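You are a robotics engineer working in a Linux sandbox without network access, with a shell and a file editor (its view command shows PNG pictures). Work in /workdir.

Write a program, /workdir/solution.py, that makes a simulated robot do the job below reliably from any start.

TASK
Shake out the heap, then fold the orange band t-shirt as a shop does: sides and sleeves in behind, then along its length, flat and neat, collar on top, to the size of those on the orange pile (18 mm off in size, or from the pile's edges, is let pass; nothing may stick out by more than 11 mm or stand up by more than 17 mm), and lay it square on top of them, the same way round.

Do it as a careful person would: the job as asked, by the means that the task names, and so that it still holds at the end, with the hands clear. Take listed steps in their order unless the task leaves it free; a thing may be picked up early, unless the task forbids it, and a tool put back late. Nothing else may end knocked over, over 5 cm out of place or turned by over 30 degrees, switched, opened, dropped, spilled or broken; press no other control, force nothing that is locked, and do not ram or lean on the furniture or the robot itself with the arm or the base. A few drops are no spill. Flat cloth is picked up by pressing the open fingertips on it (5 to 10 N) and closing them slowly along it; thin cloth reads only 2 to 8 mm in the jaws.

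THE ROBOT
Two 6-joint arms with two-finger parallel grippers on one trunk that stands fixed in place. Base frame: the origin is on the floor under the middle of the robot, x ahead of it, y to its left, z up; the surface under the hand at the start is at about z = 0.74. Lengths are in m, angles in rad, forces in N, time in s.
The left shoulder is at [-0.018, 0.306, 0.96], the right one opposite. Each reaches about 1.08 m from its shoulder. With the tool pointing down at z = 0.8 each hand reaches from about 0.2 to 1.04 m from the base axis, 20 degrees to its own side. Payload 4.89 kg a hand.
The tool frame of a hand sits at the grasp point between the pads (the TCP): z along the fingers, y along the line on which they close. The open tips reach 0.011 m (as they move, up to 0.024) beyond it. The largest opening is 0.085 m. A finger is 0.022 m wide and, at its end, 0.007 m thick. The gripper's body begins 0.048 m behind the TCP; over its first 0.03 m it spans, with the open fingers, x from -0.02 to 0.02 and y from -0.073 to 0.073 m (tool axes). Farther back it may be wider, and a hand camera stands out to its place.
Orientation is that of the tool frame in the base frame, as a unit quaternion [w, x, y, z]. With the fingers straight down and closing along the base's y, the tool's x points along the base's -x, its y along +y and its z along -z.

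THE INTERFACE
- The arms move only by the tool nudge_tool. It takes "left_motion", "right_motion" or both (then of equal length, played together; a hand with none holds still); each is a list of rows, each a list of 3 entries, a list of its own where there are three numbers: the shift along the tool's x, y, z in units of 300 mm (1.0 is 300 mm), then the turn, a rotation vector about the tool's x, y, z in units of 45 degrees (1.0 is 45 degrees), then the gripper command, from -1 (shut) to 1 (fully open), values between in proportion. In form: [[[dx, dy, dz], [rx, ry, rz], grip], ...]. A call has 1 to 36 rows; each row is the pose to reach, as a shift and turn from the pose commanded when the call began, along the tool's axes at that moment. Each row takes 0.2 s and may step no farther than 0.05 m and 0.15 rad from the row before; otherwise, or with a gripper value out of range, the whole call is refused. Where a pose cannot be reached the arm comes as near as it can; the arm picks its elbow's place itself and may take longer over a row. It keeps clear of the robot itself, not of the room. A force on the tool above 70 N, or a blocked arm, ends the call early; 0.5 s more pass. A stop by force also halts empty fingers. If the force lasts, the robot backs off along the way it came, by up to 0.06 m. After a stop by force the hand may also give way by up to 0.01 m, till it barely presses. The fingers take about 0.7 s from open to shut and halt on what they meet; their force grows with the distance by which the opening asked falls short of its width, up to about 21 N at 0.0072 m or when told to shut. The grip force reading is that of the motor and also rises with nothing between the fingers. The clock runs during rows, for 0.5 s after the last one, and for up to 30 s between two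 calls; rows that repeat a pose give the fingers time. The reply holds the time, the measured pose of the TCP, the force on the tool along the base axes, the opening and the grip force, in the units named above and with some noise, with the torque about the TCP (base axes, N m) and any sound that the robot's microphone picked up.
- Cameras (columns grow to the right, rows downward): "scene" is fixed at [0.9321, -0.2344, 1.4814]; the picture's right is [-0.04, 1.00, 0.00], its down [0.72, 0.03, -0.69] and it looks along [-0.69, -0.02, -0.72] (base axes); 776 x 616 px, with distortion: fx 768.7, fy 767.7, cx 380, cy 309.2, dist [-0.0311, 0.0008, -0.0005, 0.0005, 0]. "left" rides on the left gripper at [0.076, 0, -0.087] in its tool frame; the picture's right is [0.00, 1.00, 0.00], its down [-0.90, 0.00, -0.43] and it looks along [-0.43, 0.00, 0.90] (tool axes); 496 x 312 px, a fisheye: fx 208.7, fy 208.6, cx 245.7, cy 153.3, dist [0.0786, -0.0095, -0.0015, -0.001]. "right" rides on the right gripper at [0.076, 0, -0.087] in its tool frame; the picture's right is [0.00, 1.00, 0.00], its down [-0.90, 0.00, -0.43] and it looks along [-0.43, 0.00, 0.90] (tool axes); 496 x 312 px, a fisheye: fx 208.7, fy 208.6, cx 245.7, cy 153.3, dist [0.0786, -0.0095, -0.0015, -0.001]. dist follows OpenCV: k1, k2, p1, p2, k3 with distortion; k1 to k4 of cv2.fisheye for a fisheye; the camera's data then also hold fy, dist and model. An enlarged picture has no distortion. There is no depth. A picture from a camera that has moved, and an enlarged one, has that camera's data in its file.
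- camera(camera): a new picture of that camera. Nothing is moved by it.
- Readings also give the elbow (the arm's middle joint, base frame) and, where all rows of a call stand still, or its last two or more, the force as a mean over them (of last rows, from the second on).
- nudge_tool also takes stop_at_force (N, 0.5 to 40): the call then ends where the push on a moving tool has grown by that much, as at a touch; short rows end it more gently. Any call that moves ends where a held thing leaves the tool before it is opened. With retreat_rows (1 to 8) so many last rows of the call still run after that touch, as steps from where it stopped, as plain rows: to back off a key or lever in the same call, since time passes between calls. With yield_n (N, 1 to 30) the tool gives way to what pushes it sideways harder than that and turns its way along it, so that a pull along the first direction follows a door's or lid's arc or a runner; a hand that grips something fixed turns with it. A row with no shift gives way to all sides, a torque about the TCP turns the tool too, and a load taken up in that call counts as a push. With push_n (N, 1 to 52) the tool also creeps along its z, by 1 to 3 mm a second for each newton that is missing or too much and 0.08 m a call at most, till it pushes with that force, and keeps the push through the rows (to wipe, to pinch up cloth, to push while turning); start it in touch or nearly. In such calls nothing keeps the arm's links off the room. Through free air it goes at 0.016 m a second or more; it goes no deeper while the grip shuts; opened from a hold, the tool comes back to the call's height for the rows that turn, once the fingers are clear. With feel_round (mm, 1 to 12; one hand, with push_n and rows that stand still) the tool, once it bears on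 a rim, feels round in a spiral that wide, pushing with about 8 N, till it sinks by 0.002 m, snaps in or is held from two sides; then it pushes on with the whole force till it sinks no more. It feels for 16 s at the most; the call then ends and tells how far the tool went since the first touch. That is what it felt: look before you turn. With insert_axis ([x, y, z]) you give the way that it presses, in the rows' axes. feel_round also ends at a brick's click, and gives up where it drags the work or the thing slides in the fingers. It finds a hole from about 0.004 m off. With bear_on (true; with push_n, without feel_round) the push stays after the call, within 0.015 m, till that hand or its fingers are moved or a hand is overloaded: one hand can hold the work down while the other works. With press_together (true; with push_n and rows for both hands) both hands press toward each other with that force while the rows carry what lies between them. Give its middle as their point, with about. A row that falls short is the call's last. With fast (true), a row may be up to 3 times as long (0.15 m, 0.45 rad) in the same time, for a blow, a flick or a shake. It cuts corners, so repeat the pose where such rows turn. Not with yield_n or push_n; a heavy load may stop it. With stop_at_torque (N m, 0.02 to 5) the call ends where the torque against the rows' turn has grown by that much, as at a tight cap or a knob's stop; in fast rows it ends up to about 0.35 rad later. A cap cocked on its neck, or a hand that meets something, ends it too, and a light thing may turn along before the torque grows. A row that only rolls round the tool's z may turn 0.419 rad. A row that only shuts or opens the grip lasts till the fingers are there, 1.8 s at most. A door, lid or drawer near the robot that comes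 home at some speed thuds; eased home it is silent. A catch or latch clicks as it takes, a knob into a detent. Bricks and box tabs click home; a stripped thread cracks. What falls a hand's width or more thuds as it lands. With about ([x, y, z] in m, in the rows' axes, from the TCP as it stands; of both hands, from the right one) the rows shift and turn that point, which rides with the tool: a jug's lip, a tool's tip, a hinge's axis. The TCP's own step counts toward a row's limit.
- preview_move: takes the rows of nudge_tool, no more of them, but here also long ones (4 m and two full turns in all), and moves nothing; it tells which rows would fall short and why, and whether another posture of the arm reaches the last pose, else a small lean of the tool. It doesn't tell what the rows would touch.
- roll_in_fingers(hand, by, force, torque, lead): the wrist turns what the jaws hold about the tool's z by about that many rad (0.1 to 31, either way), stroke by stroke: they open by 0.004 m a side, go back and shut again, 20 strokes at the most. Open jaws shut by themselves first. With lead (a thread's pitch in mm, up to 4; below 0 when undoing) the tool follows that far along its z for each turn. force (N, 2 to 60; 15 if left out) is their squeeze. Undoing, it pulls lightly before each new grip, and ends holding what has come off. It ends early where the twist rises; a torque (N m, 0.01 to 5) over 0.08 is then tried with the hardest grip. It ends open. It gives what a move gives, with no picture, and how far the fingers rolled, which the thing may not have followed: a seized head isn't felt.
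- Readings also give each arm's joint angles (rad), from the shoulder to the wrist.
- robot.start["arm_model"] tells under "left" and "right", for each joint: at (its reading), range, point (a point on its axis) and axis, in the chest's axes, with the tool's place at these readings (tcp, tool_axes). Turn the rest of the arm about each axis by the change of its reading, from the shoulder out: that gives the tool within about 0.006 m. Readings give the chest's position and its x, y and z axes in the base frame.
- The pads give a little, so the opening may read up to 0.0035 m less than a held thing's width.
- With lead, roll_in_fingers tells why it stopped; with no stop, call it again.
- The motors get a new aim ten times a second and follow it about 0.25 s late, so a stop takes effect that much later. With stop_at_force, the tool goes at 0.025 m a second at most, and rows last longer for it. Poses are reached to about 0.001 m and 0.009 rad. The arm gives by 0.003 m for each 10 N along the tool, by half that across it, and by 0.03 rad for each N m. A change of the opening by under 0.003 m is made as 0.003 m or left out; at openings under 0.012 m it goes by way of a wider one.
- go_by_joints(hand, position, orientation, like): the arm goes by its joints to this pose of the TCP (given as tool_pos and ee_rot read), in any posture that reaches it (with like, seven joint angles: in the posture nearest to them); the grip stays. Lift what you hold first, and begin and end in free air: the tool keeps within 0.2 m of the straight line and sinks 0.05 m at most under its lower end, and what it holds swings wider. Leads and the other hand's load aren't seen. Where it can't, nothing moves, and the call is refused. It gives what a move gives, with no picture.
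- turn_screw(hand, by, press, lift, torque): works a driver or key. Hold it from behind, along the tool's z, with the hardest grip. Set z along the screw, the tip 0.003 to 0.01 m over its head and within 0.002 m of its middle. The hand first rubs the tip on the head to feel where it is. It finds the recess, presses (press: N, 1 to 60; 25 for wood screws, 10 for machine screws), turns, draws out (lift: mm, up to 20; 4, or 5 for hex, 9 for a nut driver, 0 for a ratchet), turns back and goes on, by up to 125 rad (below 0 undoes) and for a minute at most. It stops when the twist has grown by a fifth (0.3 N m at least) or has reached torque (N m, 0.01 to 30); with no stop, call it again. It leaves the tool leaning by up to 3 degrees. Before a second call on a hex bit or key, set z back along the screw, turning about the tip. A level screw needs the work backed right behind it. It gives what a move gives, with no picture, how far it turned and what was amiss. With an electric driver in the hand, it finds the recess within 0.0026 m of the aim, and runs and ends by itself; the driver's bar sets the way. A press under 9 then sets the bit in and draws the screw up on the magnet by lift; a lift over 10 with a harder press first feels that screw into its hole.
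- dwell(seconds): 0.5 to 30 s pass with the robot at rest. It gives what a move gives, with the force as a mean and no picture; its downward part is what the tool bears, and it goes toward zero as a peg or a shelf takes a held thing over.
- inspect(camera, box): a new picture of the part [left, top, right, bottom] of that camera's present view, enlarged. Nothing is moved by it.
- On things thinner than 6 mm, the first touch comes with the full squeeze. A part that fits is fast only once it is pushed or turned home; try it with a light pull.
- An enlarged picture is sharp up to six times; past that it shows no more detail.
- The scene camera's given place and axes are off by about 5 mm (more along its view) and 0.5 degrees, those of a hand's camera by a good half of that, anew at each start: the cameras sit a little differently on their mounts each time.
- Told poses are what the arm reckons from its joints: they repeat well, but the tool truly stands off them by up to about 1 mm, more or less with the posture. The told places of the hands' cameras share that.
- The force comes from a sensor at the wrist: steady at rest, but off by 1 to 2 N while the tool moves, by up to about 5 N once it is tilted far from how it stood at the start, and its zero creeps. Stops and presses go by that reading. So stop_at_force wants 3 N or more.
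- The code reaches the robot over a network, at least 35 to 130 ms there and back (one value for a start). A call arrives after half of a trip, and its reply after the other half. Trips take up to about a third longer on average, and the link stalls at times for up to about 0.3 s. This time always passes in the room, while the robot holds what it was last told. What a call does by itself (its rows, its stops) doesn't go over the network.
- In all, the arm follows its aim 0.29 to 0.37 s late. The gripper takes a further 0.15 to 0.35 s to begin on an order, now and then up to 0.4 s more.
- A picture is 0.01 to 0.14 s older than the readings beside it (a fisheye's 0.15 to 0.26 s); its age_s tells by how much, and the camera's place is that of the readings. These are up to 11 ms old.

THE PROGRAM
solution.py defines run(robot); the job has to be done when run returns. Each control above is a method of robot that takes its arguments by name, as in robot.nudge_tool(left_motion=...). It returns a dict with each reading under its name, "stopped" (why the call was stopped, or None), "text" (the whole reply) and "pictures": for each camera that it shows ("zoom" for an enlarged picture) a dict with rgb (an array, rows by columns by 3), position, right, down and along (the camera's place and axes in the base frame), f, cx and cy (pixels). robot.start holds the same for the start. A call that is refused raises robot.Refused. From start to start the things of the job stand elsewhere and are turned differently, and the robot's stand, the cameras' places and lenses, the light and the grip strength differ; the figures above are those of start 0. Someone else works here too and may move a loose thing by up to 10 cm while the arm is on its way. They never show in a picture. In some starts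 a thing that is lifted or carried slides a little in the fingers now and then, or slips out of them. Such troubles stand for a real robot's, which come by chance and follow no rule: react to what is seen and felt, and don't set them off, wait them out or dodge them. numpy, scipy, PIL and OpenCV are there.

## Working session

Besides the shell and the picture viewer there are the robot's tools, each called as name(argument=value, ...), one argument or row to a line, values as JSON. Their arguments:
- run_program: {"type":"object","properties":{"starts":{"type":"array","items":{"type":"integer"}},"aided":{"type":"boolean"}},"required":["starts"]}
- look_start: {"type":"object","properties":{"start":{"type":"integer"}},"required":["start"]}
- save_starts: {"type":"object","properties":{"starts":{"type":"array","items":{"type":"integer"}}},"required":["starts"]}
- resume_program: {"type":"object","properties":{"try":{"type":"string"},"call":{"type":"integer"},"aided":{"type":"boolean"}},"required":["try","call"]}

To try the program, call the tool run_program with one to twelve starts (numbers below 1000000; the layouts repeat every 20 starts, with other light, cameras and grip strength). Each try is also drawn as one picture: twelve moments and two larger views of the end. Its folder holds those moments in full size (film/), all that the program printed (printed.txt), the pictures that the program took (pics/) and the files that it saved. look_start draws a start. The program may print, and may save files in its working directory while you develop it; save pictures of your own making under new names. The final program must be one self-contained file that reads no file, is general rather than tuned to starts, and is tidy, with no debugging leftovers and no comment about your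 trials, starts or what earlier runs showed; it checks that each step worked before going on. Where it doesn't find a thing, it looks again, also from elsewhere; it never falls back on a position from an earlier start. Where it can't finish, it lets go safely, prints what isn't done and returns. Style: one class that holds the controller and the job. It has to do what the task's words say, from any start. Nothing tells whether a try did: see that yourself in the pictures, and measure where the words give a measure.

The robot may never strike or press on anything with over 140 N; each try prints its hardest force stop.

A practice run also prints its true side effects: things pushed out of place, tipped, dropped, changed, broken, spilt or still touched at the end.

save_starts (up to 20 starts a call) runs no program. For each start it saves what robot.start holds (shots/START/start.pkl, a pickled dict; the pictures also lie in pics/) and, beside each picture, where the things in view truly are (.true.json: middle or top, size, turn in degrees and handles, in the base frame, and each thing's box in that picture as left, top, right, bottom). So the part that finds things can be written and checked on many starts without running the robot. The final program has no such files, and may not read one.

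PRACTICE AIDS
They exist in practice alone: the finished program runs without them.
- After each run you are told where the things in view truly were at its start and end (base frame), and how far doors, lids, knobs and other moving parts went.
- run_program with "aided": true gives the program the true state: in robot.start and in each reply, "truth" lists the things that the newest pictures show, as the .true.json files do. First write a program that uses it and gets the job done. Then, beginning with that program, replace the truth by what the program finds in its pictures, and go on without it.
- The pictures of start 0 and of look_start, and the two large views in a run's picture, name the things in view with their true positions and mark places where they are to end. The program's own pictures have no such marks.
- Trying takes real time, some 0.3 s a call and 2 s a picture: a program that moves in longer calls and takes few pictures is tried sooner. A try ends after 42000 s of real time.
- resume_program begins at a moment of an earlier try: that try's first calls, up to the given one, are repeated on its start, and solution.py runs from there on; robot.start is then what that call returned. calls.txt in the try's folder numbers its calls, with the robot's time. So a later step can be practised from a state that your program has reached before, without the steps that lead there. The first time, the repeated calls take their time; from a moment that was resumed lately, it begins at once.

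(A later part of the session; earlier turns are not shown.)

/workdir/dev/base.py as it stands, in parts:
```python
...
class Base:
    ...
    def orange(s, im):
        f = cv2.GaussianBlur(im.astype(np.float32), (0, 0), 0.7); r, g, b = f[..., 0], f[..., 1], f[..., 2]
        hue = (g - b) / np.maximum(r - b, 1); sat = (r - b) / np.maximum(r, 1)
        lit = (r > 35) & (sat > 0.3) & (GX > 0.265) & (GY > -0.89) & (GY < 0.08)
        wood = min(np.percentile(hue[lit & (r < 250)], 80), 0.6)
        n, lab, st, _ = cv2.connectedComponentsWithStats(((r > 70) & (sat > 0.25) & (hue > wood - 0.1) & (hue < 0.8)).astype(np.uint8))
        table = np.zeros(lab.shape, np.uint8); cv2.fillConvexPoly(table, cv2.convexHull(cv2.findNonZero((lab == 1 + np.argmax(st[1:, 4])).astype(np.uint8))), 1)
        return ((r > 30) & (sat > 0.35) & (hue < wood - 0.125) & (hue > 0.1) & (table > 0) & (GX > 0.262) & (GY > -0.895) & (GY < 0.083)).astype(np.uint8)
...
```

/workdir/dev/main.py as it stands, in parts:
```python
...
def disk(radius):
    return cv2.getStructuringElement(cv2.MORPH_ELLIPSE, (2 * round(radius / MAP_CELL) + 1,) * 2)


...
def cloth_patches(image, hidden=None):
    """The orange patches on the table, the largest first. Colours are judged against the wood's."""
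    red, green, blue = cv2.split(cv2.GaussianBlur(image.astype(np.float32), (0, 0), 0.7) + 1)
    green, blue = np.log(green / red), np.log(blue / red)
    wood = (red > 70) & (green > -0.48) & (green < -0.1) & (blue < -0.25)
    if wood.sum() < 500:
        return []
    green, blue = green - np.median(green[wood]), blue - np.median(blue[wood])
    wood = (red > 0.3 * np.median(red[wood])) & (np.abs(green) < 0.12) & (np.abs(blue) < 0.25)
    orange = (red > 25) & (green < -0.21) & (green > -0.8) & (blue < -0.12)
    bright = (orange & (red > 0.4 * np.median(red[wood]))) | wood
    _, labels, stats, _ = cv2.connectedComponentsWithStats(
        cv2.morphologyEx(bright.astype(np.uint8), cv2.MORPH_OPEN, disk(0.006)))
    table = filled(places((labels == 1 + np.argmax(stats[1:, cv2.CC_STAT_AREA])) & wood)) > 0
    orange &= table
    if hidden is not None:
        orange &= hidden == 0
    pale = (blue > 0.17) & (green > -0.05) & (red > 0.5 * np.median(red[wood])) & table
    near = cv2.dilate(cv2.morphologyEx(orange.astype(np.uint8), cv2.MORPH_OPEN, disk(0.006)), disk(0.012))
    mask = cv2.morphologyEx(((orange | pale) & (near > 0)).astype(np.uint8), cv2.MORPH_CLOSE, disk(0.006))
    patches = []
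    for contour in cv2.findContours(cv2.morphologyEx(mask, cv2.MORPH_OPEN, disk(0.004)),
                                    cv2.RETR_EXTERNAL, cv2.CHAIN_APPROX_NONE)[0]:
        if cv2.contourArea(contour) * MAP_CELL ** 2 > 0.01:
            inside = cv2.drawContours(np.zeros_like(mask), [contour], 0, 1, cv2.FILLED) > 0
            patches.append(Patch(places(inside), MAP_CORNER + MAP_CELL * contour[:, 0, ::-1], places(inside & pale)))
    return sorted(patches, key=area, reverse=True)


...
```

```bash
    sleeve = model[(model[:, 0] > 0.05) & (model[:, 1] > 0.24)]
    tree = cKDTree(local)
    beyond = cKDTree(model).query(local[(local[:, 0] > 0) & (local[:, 1] > 0.3)])[0]
    return tree.query(HEM_CORNER)[0], max(tree.query(sleeve)[0].max(), beyond.max(initial=0))


def face_up(patch, frame):
    u, v = to_local(frame, patch.printed).T
    return np.sum((np.abs(u) < 0.1) & (v > 0.2) & (v < 0.29)) * MAP_CELL ** 2 > 0.0002


class ShirtFolder:
    """Drives the two arms and does the job."""

    BITE = 0.028
    SHUT = 0.0
    FOLD_LEAN = 20
    SWEEP = 0.03
    SLEEVE_FLAW = 0.032
    EDGE_BITE = 0.04
    EDGE_STEP = 0.006
    LAY_LEAN = 20
    RUN_IN = 0.3

    def __init__(self, robot):
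        self.robot = robot
        self.reading = robot.start
        self.aim = {hand: self.measured(hand, WIDE_OPEN) for hand in SIGN}
        self.deadline = time.time() + TIME_ALLOWED
        self.camera_shift = np.zeros(3)
        self.twist = {}           # each hand's yaw, counted from the line between the two
        self.last_held = []       # where the hands last let go
        self.pile = self.pile_rim = self.pile_size = None
        self.shirt = self.frame = None

    # ------------------------------------------------------------ moving

    def measured(self, hand, gap):
        w, x, y, z = self.reading[hand + "_ee_rot"]
        return Pose(np.array(self.reading[hand + "_tool_pos"], float),
                    Rotation.from_quat([x, y, z, w]).as_matrix(), gap)

    def tip(self, hand):
        """Spot and height of the fingertips."""
        pose = self.aim[hand]
        tip = pose.place + tip_offset(pose.axes, pose.gap)
        return tip[:2], tip[2] - TABLE

    def holds(self, hand):
        return self.aim[hand].gap < 0.01 and self.reading[hand + "_grip_width"] > self.SHUT + 0.0006

    def move(self, *stages, stop_at_force=None):
        """Goes through stages of (pace, {hand: pose}). A stop that wasn't asked for is a setback."""
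        at = {hand: self.aim[hand] for _, poses in stages for hand in poses}
        path = []
        for pace, poses in stages:
            goal = {**at, **poses}
            count = int(np.ceil(max(max(length(goal[hand].place - at[hand].place) / pace,
                                        length(turn_between(at[hand], goal[hand])) / min(0.36, 0.08 + 4 * pace),
                                        1) for hand in at)))
            path += [{hand: blend(at[hand], goal[hand], (i + 1) / count) for hand in at} for i in range(count)]
            at = goal
        options = {"stop_at_force": stop_at_force} if stop_at_force else {"fast": True}
        for first in range(0, len(path), 36):
            part = path[first:first + 36]
            motions = {hand + "_motion": [row(self.aim[hand], poses[hand]) for poses in part] for hand in at}
            self.reading = self.robot.nudge_tool(**motions, **options)
            arrived = [self.note_arrival(hand, pose) for hand, pose in part[-1].items()]
            if not all(arrived):
                if stop_at_force:
                    return
                raise Setback(self.reading["stopped"] or "a hand could not go all the way")

    def note_arrival(self, hand, goal):
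        """Keeps track of the pose that the robot was last told; tells whether the hand got to its goal."""
        actual = self.measured(hand, goal.gap)
        loaded = length(self.reading[hand + "_wrist_force"]) > 3
        if (self.reading["stopped"] or length(actual.place - goal.place) > 0.015
                or length(turn_between(goal, actual)) > 0.1):
            width = self.reading[hand + "_grip_width"]
            self.aim[hand] = actual._replace(gap=width if width > 0.018 else self.SHUT)
            return False
        self.aim[hand] = goal if loaded else blend(goal, actual, 0.4)
        return True

    def can_pinch(self, grabs):
        poses = {hand: hand_pose(hand, grab.edge, 0.01, grab.yaw, grab.lean, 0.045) for hand, grab in grabs.items()}
        if any(pose.axes[2, 2] > -0.93 for pose in poses.values()):
            return False
        motions = {hand + "_motion": [row(self.aim[hand], pose)] for hand, pose in poses.items()}
        return "would fall short" not in self.robot.preview_move(**motions)["text"]

    def pair(self, middle, height, heading, span, inward=0, lean=(0, 0)):
        """Both hands, shut, on a level line that runs from the right one to the left one."""
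        line = direction(heading)
        return {hand: hand_pose(hand, middle + sign * span / 2 * line, height, heading + self.twist[hand],
                                lean - sign * inward * line, self.SHUT) for hand, sign in SIGN.items()}

    def pinch(self, grabs, bite, step=0.0):
        """Pinches edges: one finger presses on the cloth, the other sweeps the edge up against it.

        `step` is how much higher the pressing finger stays, for thick folds. Gives the places held.
        """
        gap = bite + 0.016

        def pose(hand, height, shut=0.0):
            edge, outward, yaw, lean = grabs[hand]
            now = gap * (1 - shut)
            inward = max(5, np.degrees(np.arctan(step / (now + 0.014))))
            spot = edge + (gap / 2 - bite - shut * (gap / 2 - 0.004)) * outward
            return hand_pose(hand, spot, height, yaw, lean - inward * outward, now)

        self.move(*[(pace, {hand: pose(hand, height) for hand in grabs})
                    for pace, height in ((QUICK, 0.08), (STEADY, 0.025), (0.02, 0.002))])
        level = {}
        for hand in grabs:
            force = self.reading[hand + "_wrist_force"][2]
            level[hand] = 0.002 + np.clip((force - 7) / 3300, -0.003, 0.01) - 0.001 * (force < 2)
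        # The jaws answer later than the arm, so their order runs one row ahead.
        self.move(*[(STEADY, {hand: pose(hand, level[hand] + 0.00022 * i, min(i / 4, 1))._replace(
            gap=max(self.SHUT, gap * (3 - i) / 4)) for hand in grabs}) for i in range(7)])
        if not all(self.holds(hand) for hand in grabs):
            raise Missed("a pinch came up empty")
        return {hand: self.tip(hand)[0] for hand in grabs}

    def pinch_pair(self, grabs, bite, step=0.0):
        """Pinches with both hands. Gives the middle, heading and length of the line between them."""
        held = self.pinch(grabs, bite, step)
        line = held["left"] - held["right"]
        heading = nearest_angle(heading_of(line), 90)
        self.twist = {hand: grab.yaw - heading for hand, grab in grabs.items()}
        return (held["left"] + held["right"]) / 2, heading, length(line)

    def let_go(self, onward=None, sweep=0.0, gap=0.045):
        """Opens the shut hands toward the cloth's free edge, strokes that edge down and rises."""
        hands = [hand for hand in SIGN if self.aim[hand].gap < 0.01]
        self.last_held = [self.tip(hand)[0] for hand in hands]

        def poses(shift, rise, opened):
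            result = {}
            for hand in hands:
                (spot, height), axes = self.tip(hand), self.aim[hand].axes
                spot = spot + shift * (onward[hand] if onward else 0)
                result[hand] = Pose(np.array([*spot, TABLE + height + rise]) - tip_offset(axes, opened * gap), axes, gap)
            return result

        if hands:
            stages = [(STEADY, poses(part * gap / 2, 0.0005 * (i + 1), part)) for i, part in enumerate((0, 0.3, 0.7, 1))]
            self.move(*stages, (0.015, poses(gap / 2 + sweep, 0.003, 1)), (GENTLE, poses(gap / 2 + sweep, 0.03, 1)))

    def hover(self, spot, height=0.53, yaw=0):
        """Brings the right hand's camera over the table and the left hand out of its view."""
        low = {hand: pose._replace(place=pose.place + (0, 0, 0.07))
               for hand, pose in self.aim.items() if pose.place[2] < TABLE + 0.14}
        goal = {"left": hand_pose("left", (0.5, 0.2), 0.26, -40, gap=WIDE_OPEN),
                "right": hand_pose("right", spot, height, yaw, gap=WIDE_OPEN)}
        self.move(*[(QUICK, poses) for poses in (low, goal) if poses])

    # ------------------------------------------------------------ looking

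    def picture(self, middle, radius, height):
        """Map of the plane at this height, from an enlarged picture round this spot."""
        pose = self.measured("right", 0)
        sight = np.array([*middle, TABLE + height]) - pose.place - pose.axes @ CAMERA_PLACE
        x, y, z = CAMERA_AXES @ (sight @ pose.axes)
        column, line = (246, 154) + 215 * np.arctan2(np.hypot(x, y), z) * unit((x, y))
        half = np.clip(215 * np.arctan(radius / length(sight)), 40, 190)
        column, line = np.clip(column, half, 495 - half), np.clip(line, 12, 299)
        tall = min(half, line, 311 - line)
        box = [int(value) for value in (column - half, line - tall, column + half, line + tall)]
        picture = self.robot.inspect(camera="right", box=box)["pictures"]["zoom"]
        return top_view({**picture, "position": picture["position"] + pose.axes @ self.camera_shift}, height)

    def look_down(self, spot, height, yaw=0):
        """The cloth right under the camera, seen without slant."""
        self.hover(spot + CAMERA_PLACE[0] * direction(yaw), 0.45, yaw)
        patches = cloth_patches(self.picture(spot, 0.24, height))
        return min(patches, key=lambda patch: length(patch.points.mean(0) - spot), default=None)

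    def take_as_pile(self, patch):
        """Notes the pile's place if this patch is a printed rectangle; the print lies at the folded end."""
        if patch is None or len(patch.printed) < 200:
            return False
        _, sides, angle = cv2.minAreaRect(patch.rim.astype(np.float32))
        if area(patch) < 0.85 * sides[0] * sides[1] or not 0.17 < min(sides) <= max(sides) < 0.29:
            return False
        to_collar = heading_of(patch.points.mean(0) - patch.printed.mean(0))
        self.pile, self.pile_size = fit_box(patch.rim, nearest_angle(angle, to_collar, 90))
        self.pile_rim = patch.rim
        return True

    def find_pile(self):
        known = [self.pile.origin] if self.pile else []
        for spot in known + [(0.55, -0.58), (0.55, -0.3), (0.8, -0.58), (0.8, -0.2)]:
            if not length(np.subtract(spot, known[0] if known else 9)) < 1e-9:
                self.hover(spot)
                if not any(self.take_as_pile(patch) for patch in cloth_patches(self.picture(spot, 0.42, 0.03))):
                    continue
            if self.take_as_pile(self.look_down(self.pile.origin, 0.03)):
                return
        if not known:
            raise Setback("the pile was not found")

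    def align_camera(self):
        """Seen with the hand turned half round, the pile is off by twice the camera's error."""
        before = self.pile, self.pile_size, self.pile_rim
        self.hover(self.pile.origin, 0.45, -90)
        if self.take_as_pile(self.look_down(self.pile.origin, 0.03, -180)):
            error = (self.pile.origin - before[0].origin) / 2
            if length(error) < 0.015:
                self.camera_shift += (-error[0], error[1], 0)
                before = Frame(before[0].origin + error, before[0].heading), before[1], before[2] + error
        self.pile, self.pile_size, self.pile_rim = before
        self.hover(self.pile.origin, 0.5, -90)

    def survey(self, height=0.004):
        """Looks for the shirt beside the pile."""
        hidden = cv2.dilate(filled(self.pile_rim), disk(0.018))
        for spot in VIEWPOINTS:
            self.hover(spot)
            patches = cloth_patches(self.picture(np.subtract(spot, (0.04, 0)), 0.44, height), hidden)
            if patches:
                middle, radius = cv2.minEnclosingCircle(patches[0].rim.astype(np.float32))
                closer = cloth_patches(self.picture(middle, radius + 0.07, height), hidden)
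                self.shirt = closer[0] if closer and area(closer[0]) > 0.9 * area(patches[0]) else patches[0]
                return
        raise Setback("the shirt was not found")

    def require(self, condition, complaint):
        if not condition:
            raise Setback(complaint)

    def still_holding(self, hands):
        if not all(self.holds(hand) for hand in hands):
            raise Setback("the shirt slipped from the fingers")

    # ------------------------------------------------------------ shaking out

    def shake_by_corner(self):
        """Lifts the shirt by one tip, shakes it and draws it out in a line, its lowest tip last."""
        tips = corners_of(self.shirt)
        fresh = [tip for tip in tips if all(length(tip[0] - spot) > 0.1 for spot in self.last_held)]
        for edge, outward in fresh + tips:
            for hand in ("right", "left"):
                grab = Grab(edge, outward, yaw_for(outward, EASY_YAW[hand]))
                if self.can_pinch({hand: grab}):
                    spot = self.pinch({hand: grab}, 0.034)[hand]
                    self.move((GENTLE, {hand: hand_pose(hand, spot, 0.03, grab.yaw, gap=self.SHUT)}))
                    return self.shake_and_draw_out(hand)
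        raise Setback("no tip of the shirt is within reach")

    def shake_and_draw_out(self, hand):
        start, end = {"right": ((0.38, -0.18), (0.91, -0.44)), "left": ((0.38, -0.36), (0.86, -0.08))}[hand]
        yaw = nearest_angle(heading_of(self.aim[hand].axes[:, 1]) - 90, EASY_YAW[hand])
        top = np.array([0.5, -0.24])

        def stage(pace, spot, height):
            return pace, {hand: hand_pose(hand, spot, height, yaw, gap=self.SHUT)}

        shakes = [stage(0.14, top + (0, 0.05), 0.57), stage(0.14, top - (0, 0.05), 0.61)] * 2
        self.move(stage(QUICK, (top + self.tip(hand)[0]) / 2, max(0.35, self.tip(hand)[1])), stage(QUICK, top, 0.61),
                  *shakes, stage(STEADY, start, 0.6))
        self.still_holding([hand])
        self.move(stage(BRISK, 0.4 * np.array(start) + 0.6 * np.array(end), 0.2), stage(STEADY, end, 0.02))
        self.let_go()

    def hang(self, middle, heading, span, to_heading, over, height):
        """Lifts what both hands hold till it hangs free, turning their line on the way."""
        self.move(*[(pace, self.pair(middle + part * (over - middle), up, heading + part * (to_heading - heading), span))
                    for pace, part, up in ((GENTLE, 0, 0.03), (BRISK, 0.3, 0.45 * height),
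                                           (BRISK, 0.65, 0.8 * height), (BRISK, 1, height))])
        self.still_holding(SIGN)

    def shake_and_lay(self, end, heading, span, drop):
        """Shakes what hangs `drop` below the hands, then lays it out by drawing it away from the robot."""
        def stage(pace, x, height):
            return pace, self.pair(np.array([x, end[1]]), height, heading, span)

        top, touch = max(drop + 0.04, 0.5), max(0.33, end[0] - drop - 0.07)
        self.move(stage(QUICK, 0.5, top - 0.02), stage(QUICK, 0.4, top), stage(STEADY, 0.33, top),
                  stage(0.07, touch, drop + 0.01), stage(0.07, end[0] - 0.06, 0.05), stage(GENTLE, end[0], 0.008))
        self.still_holding(SIGN)

    def open_by_two_tips(self):
        """Stretches the shirt between the two tips farthest apart that it wasn't just held by."""
        tips = corners_of(self.shirt)
        pairs = [(a, b) for a in tips for b in tips if length(a[0] - b[0]) > 0.27
                 and not all(any(length(tip[0] - spot) < 0.09 for spot in self.last_held) for tip in (a, b))]
        pairs.sort(key=lambda pair: (-round(length(pair[0][0] - pair[1][0]), 4), -pair[0][0][1]))
        for pair in pairs[:6]:
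            turn = 75 - nearest_angle(heading_of(pair[0][0] - pair[1][0]), 75)
            grabs = {hand: Grab(*tip, yaw_for(tip[1], EASY_YAW[hand] - turn / 2)) for hand, tip in zip(SIGN, pair)}
            if abs(turn) < 115 and self.can_pinch(grabs):
                break
        else:
            return self.shake_by_corner()
        middle, heading, span = self.pinch_pair(grabs, self.BITE)
        over = np.array([0.45, -0.27])
        self.hang(middle, heading, span, 75, over, 0.5)
        self.move((0.01, self.pair(over, 0.5, 75, min(span + 0.25, 0.6))), stop_at_force=3)
        span = length(self.tip("left")[0] - self.tip("right")[0]) - 0.008
        self.shake_and_lay((0.8, -0.27), 75, span, 0.35 if span > 0.47 else 0.46)
        self.let_go()

    def side_grabs(self, side, turn=0):
        """The left hand at this side's hem corner and the right one at its sleeve tip."""
        outward = side * direction(self.frame.heading + 90)
        edges = edge_at(self.shirt, self.frame, (side, 0), 0.018), sleeve_tip(self.shirt, self.frame, side)
        return {hand: Grab(edge, outward, yaw_for(outward, EASY_YAW[hand] - turn / 2)) for hand, edge in zip(SIGN, edges)}

    def working_frame(self):
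        """Where the shirt is folded: the collar to the right, clear of the pile."""
        tree = cKDTree(self.pile_rim)
        frames = [Frame(np.array([x, -0.015]), -90.0) for x in np.arange(0.65, 0.705, 0.01)]
        return max(frames, key=lambda frame: min(0.03, tree.query(to_world(frame, outline()))[0].min()))

    def lay_by_side(self, sides):
        """Hangs the shirt from one side and lays it down at the working place, that side farthest."""
        goal = to_world(self.working_frame(), [(HEM_CORNER[0] - self.BITE, 0.018), SLEEVE_TIP - (self.BITE, 0)])
        to_heading = heading_of(goal[0] - goal[1])
        for side in sides:
            turn = 90 - nearest_angle(self.frame.heading + 180 + side * 16, 90)
            grabs = self.side_grabs(side, turn)
            if abs(turn) < 115 and self.can_pinch(grabs):
                break
        else:
            return self.open_by_two_tips()
        middle, heading, span = self.pinch_pair(grabs, self.BITE)
        self.hang(middle, heading, span, to_heading, np.array([0.45, goal[:, 1].mean()]), 0.55)
        span = min(span + 0.02, length(goal[0] - goal[1]) + 0.004)
        self.shake_and_lay(goal[0] - span / 2 * direction(to_heading), to_heading, span, 0.51)
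        self.let_go({hand: direction(0) for hand in SIGN}, self.SWEEP)

    def spread_out(self):
        """Regrips the shirt till it lies flat and face down at the working place."""
        blind_holds = 0
        for _ in range(14):
            self.frame = find_hem(self.shirt) if area(self.shirt) > 0.09 else None
            if self.frame:
                flaws = {side: side_flaws(self.shirt, self.frame, side) for side in (1, -1)}
                marks = {side: 2 * (corner > 0.02) + (sleeve > self.SLEEVE_FLAW) for side, (corner, sleeve) in flaws.items()}
                turned = face_up(self.shirt, self.frame)
                placed = length(to_local(self.working_frame(), to_world(self.frame, SHIRT)) - SHIRT).max() < 0.06
                if placed and not turned and not any(marks.values()):
                    return
                # The side that hangs free comes out flat. Holding the side at u < 0 turns the shirt over.
                self.lay_by_side(sorted((-1, 1) if turned else (1, -1), key=marks.get))
                blind_holds = 0
            elif area(self.shirt) < 0.045 or blind_holds >= 3:
                self.shake_by_corner()
                blind_holds = 0
            else:
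                self.open_by_two_tips()
                blind_holds += 1
            self.survey()
        raise Setback("the shirt did not come to lie flat")

    # ------------------------------------------------------------ folding

    def turn_over(self, grabs, held, line, heights, rows, end_lean=0):
        """Carries the held edge in an arc over the fold line through the point `line`."""
        stages = []
        for part in np.linspace(0, 1, rows + 1)[1:]:
            poses = {}
            for hand, (_, outward, yaw, lean) in grabs.items():
                start = (held[hand] - line) @ outward
                radius = start - 0.006 * part
                spot = held[hand] + (radius * np.cos(np.pi * part) - start) * outward
                height = 0.004 + (heights[hand] - 0.004) * part + 0.8 * radius * np.sin(np.pi * part)
                poses[hand] = hand_pose(hand, spot, height, yaw, lean + end_lean * min(1, 1.5 * part) * outward, self.SHUT)
            stages.append((STEADY, poses))
        self.move(*stages)
        self.still_holding(SIGN)

    def fold_side(self, side, folded):
        """Folds one side with its sleeve onto the back."""
        width = 0.21
        grabs = self.side_grabs(side)
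        held = self.pinch(grabs, self.BITE)
        self.turn_over(grabs, held, to_world(self.frame, (side * width / 2, 0)),
                       {"left": 0.011, "right": 0.012 + 0.003 * len(folded)}, 11, self.FOLD_LEAN)
        self.let_go({hand: -grab.outward for hand, grab in grabs.items()}, self.SWEEP)
        self.survey(0.006)
        self.frame, off = fit(outline(width, folded), self.shirt.rim, self.frame)
        edges = [to_local(self.frame, edge_at(self.shirt, self.frame, (side, 0), v))[0] * side
                 for v in np.arange(0.03, 0.42, 0.03)]
        self.require(np.abs(np.subtract(edges, width / 2)).max() < 0.012, "a side fold is not straight")

    def fold_length(self):
        """Folds the hem up to the shoulders."""
        back, across = -direction(self.frame.heading), direction(self.frame.heading + 90)
        grabs = {}
        for hand, side, inward in (("left", -1, 14), ("right", 1, 10)):
            u = to_local(self.frame, edge_at(self.shirt, self.frame, (side, 0), 0.04))[0] - side * 0.02
            grabs[hand] = Grab(edge_at(self.shirt, self.frame, (0, -1), u), back, yaw_for(back, 0), -side * inward * across)
        collar = to_local(self.frame, self.shirt.rim)[:, 1].max()
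        held = self.pinch(grabs, self.BITE + 0.004, 0.003)
        self.turn_over(grabs, held, to_world(self.frame, (0, collar - 0.243)), {hand: 0.02 for hand in SIGN}, 14)
        self.let_go({hand: -back for hand in SIGN})
        self.survey(0.012)
        self.frame, size = fit_box(self.shirt.rim, self.frame.heading)
        self.require(np.abs(size - (0.21, 0.235)).max() < 0.014, "the folded shirt is not the size of the pile")

    # ------------------------------------------------------------ stacking

    def stack(self):
        """Lifts the shirt by its fold and lays it over, collar up, on the pile."""
        self.find_pile()
        frame, size = fit_box(self.shirt.rim, self.frame.heading)
        back, across = -direction(frame.heading), direction(frame.heading + 90)
        grabs = {hand: Grab(edge_at(self.shirt, frame, (0, -1), side * (size[0] / 2 - 0.018)), back,
                            yaw_for(back, 0), -side * inward * across)
                 for hand, side, inward in (("left", -1, 18), ("right", 1, 10))}
        self.hover(VIEWPOINTS[0], 0.3)
        middle, heading, span = self.pinch_pair(grabs, self.EDGE_BITE, self.EDGE_STEP)
        u, v = to_local(frame, middle)
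        goal = to_world(self.pile, (-u, v))
        to_heading = self.pile.heading + 90 - (heading - nearest_angle(frame.heading - 90, heading))
        ahead = direction(self.pile.heading)
        drop = size[1] / 2 - v

        # The way in swings to the left as far as the left arm's reach needs.
        for slant in range(0, 46, 2):
            way_in = direction(self.pile.heading + slant)
            if length(goal + self.RUN_IN * way_in + span / 2 * direction(to_heading) - (0.06, 0.42)) < 1.055:
                break
        high = PILE_TOP + drop + 0.03
        start, over = middle - 0.5 * drop * back, goal + self.RUN_IN * way_in
        self.move((GENTLE, self.pair(middle, 0.03, heading, span, 14)),
                  (GENTLE, self.pair(middle - 0.15 * drop * back, 0.6 * drop, heading, span, 14)),
                  (GENTLE, self.pair(start, high, heading, span, 14)),
                  *[(GENTLE, self.pair(start + part * (over - start), high, heading + part * (to_heading - heading), span, 14))
                    for part in (0.33, 0.66, 1)])
        self.still_holding(SIGN)
        low = PILE_TOP + 0.008
        self.move(*[(GENTLE, self.pair(goal + left * way_in, height, to_heading, span, 14, lean * ahead))
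                    for left, height, lean in ((self.RUN_IN - 0.03, high - 0.03, 0), (0.08, low + 0.05, 0.5 * self.LAY_LEAN),
                                               (0.025, low + 0.012, self.LAY_LEAN), (0, low, self.LAY_LEAN))])
        self.still_holding(SIGN)
        self.let_go({hand: -ahead for hand in SIGN}, 0.02, 0.05)
        self.shirt = self.look_down(self.pile.origin, 0.05)

    # ------------------------------------------------------------ the job

    def put_down(self):
        """Gets the shirt back onto the table from wherever a step broke off."""
        holding = [hand for hand in SIGN if self.holds(hand)]
        if not holding or max(self.tip(hand)[1] for hand in holding) < 0.04:
            return self.let_go()
        keep, other = ("right", "left") if "right" in holding else ("left", "right")
        pose = self.aim[other]._replace(gap=WIDE_OPEN)
        self.move((STEADY, {other: pose}), (STEADY, {other: pose._replace(place=pose.place + (0, 0, 0.05))}),
                  (QUICK, {other: hand_pose(other, (0.5, 0.3 if other == "left" else -0.72), 0.35, 0, gap=WIDE_OPEN)}))
        self.shake_and_draw_out(keep)

    def run(self):
        self.find_pile()
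        self.align_camera()
        self.survey()
        steps = [self.spread_out, lambda: self.fold_side(1, (1,)), lambda: self.fold_side(-1, (1, -1)),
                 self.fold_length, self.stack]
        done, troubles, trouble = 0, 0, None
        while done < len(steps) and troubles < 12 and time.time() < self.deadline:
            try:
                if trouble:
                    self.put_down()
                    self.survey()
                trouble = None
                steps[done]()
                done += 1
            except Setback as setback:
                print("Setback:", setback)
                trouble, troubles = setback, troubles + 1
                if not isinstance(setback, Missed):
                    done = 0
        if done < len(steps):
            print("The shirt is not folded on the pile.")


def run(robot):
    ShirtFolder(robot).run()
E
cat > dev/tv.py <<'E'
import sys,time,numpy as np,cv2; sys.path.insert(0,'/workdir/dev')
from main import *; from geo import load,save; from data import surveys
import glob,json
out=[]; run=sys.argv[1]; lo,hi=int(sys.argv[2]),int(sys.argv[3])
def px(p): return tuple(int(v) for v in ((np.asarray(p)-MAP_CORNER)/MAP_CELL)[::-1])
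k=0
for tag,path,T,act in surveys(run):
    p=load(path)
    if p['position'][2]<1.2: continue
    k+=1
    if not lo<=k<hi: continue
    for f in glob.glob(f'/workdir/shots/{int(tag[:3])%20}/pics/*true.json'):
        for t in json.load(open(f))['things']:
            if 'folded' in t['name']: pile=Frame(np.array(t['centre'][:2]),t['yaw']+90)
    hid=cv2.dilate(filled(to_world(pile,[(.112,.125),(-.112,.125),(-.112,-.125),(.112,-.125)])),disk(0.022))
    t0=time.time(); im=top_view(p,0.004); P=cloth_patches(im,hid); t1=time.time(); txt=tag
    if P:
        S=P[0]
        for q in S.rim: im[px(q)[::-1]]=(0,255,0)
        for q in S.printed: im[px(q)[::-1]]=(0,0,255)
        F=find_hem(S) if area(S)>0.09 else None; t2=time.time()
        if F:
            for q in to_world(F,along_line(LOWER_BODY)): cv2.circle(im,px(q),2,(0,255,255),-1)
            for s in (1,-1): cv2.circle(im,px(sleeve_tip(S,F,s)),7,(255,0,255),2)
            txt+=' '+'DU'[int(face_up(S,F))]+' '+' '.join('%d/%d'%tuple(1000*np.array(side_flaws(S,F,s))) for s in (1,-1))
        else:
            for i,(e,o) in enumerate(corners_of(S)): cv2.line(im,px(e),px(e+0.04*o),(255,255,0) if i else (255,0,0),3)
        txt+=' %.3f'%area(S)
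    im=cv2.resize(im[20:420,130:570],None,fx=0.55,fy=0.55,interpolation=cv2.INTER_AREA); cv2.putText(im,txt,(3,212),0,0.42,(255,255,255),1); out.append(im)
print(k,t1-t0,t2-t1)
out+=[out[0]*0]*(-len(out)%8); save('/workdir/dev/o.png',np.vstack([np.hstack(out[i:i+8]) for i in range(0,len(out),8)]))
E
python3 dev/tv.py 005 1 49
```

```text
87 0.041849613189697266 0.08305716514587402
```

View /workdir/dev/o.png

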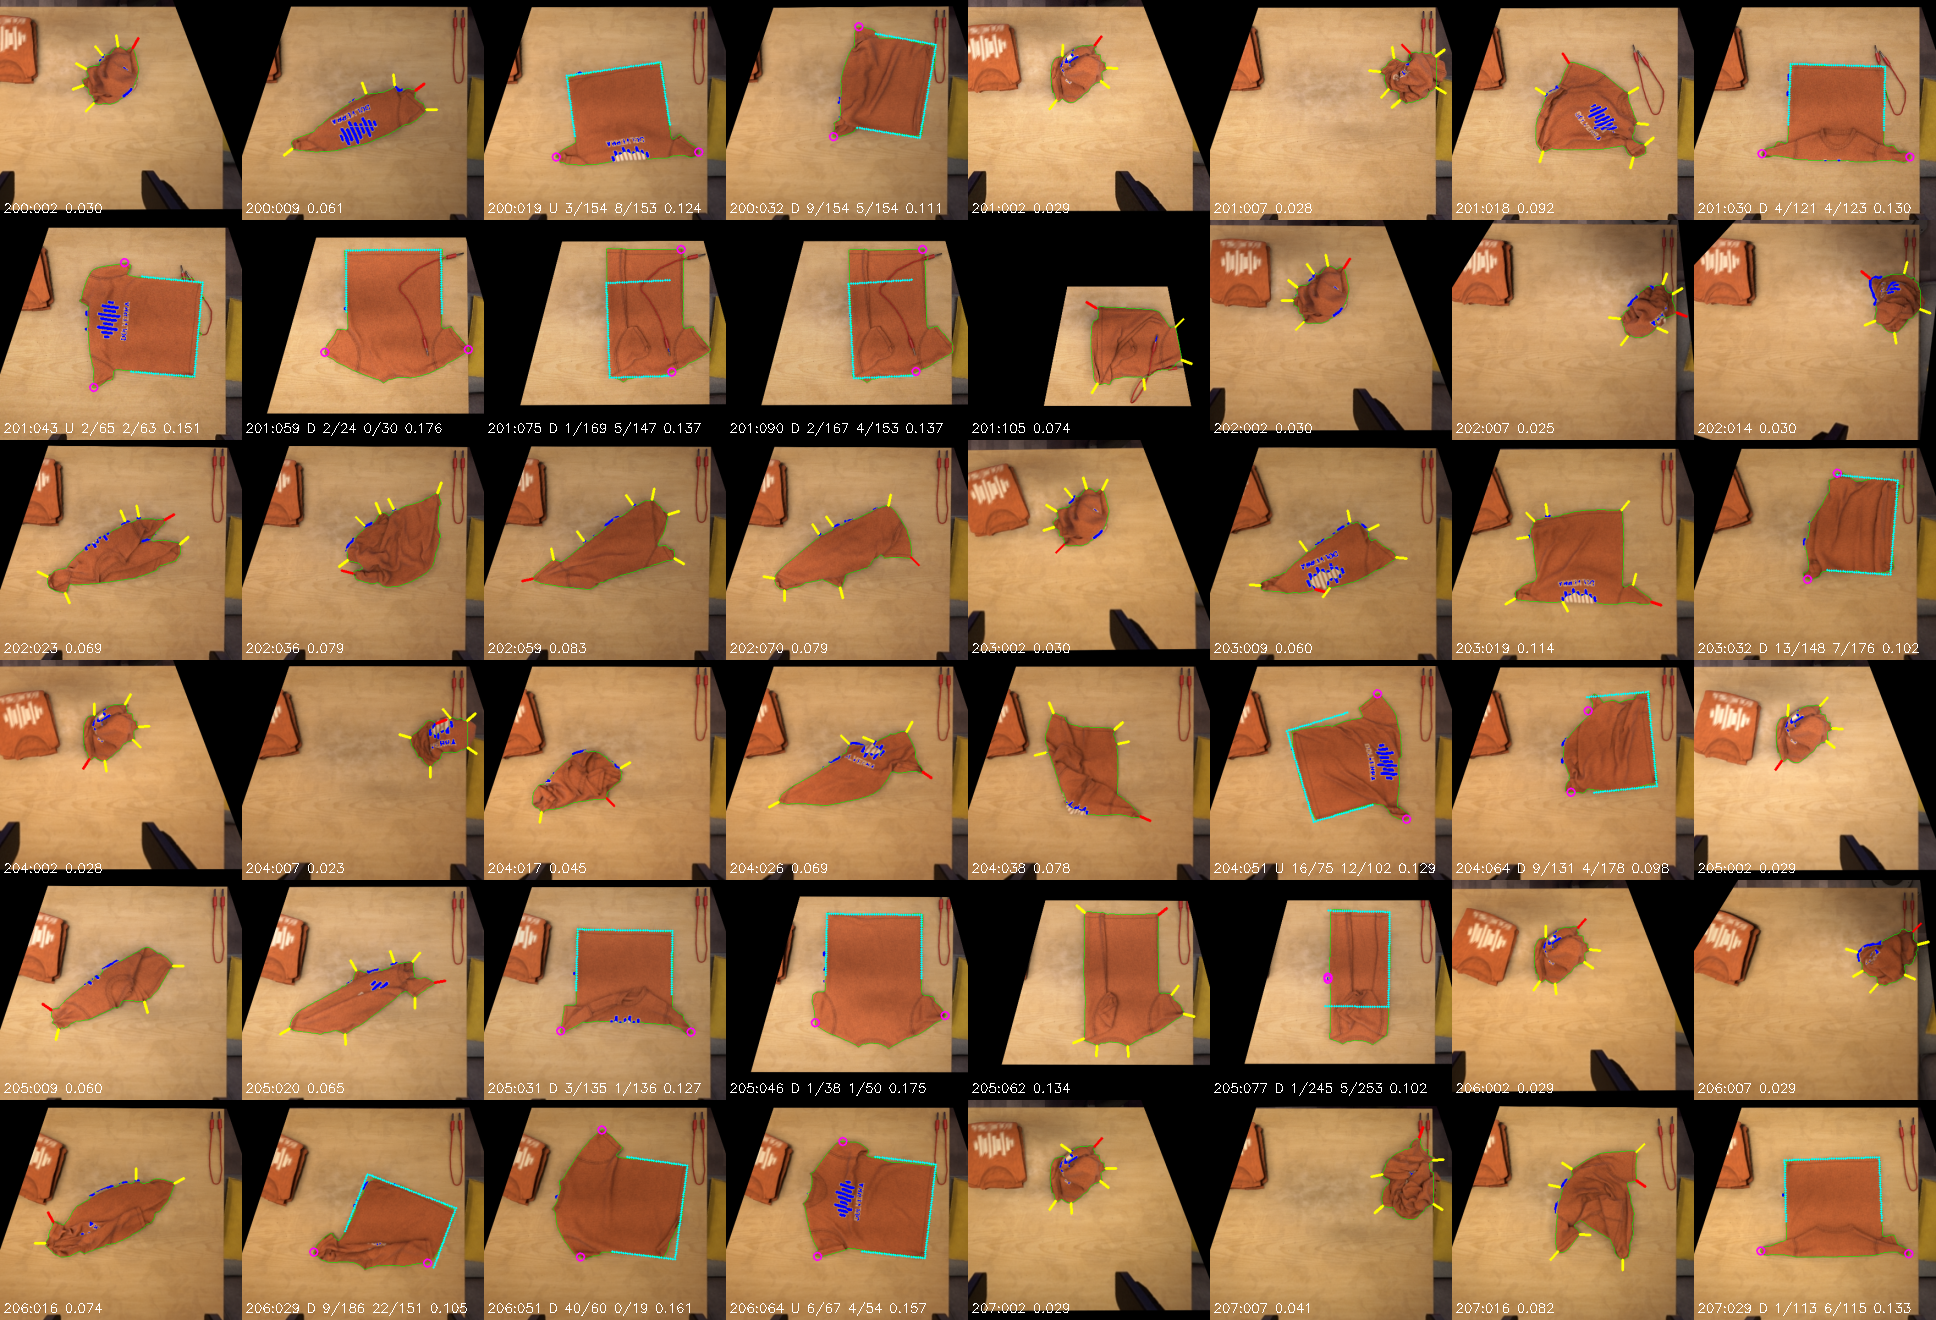

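```bash
cd /workdir; python3 - <<'E'
s=open('dev/main.py').read()
a=s.index("    pale = (blue > 0.17)"); b=s.index("    patches = []\n    for contour")
s=s[:a]+'''    pale = cv2.erode(orange.astype(np.uint8), disk(0.002)) == 0
    pale &= (blue > 0.05) & (green > -0.1)
    near = cv2.dilate(cv2.morphologyEx(orange.astype(np.uint8), cv2.MORPH_OPEN, disk(0.008)), disk(0.014))
    mask = cv2.morphologyEx(orange * near, cv2.MORPH_CLOSE, disk(0.008))
'''+s[b:]
s=s.replace('''    pale = cv2.erode(orange.astype(np.uint8), disk(0.002)) == 0
    pale &= (blue > 0.05) & (green > -0.1)
''','''    pale = (blue > 0.05) & (green > -0.1)
''')
open('dev/main.py','w').write(s)
E
python3 dev/tv.py 005 49 89; cp dev/o.png dev/o1.png; python3 dev/tv.py 004 1 25; python3 -c "
import cv2,numpy as np
cv2.imwrite('dev/o.png',np.vstack([cv2.imread('dev/o1.png'),cv2.imread('dev/o.png')]))"
```

```text
87 0.022751331329345703 0.0015707015991210938
48 0.035222768783569336 0.0011096000671386719
```

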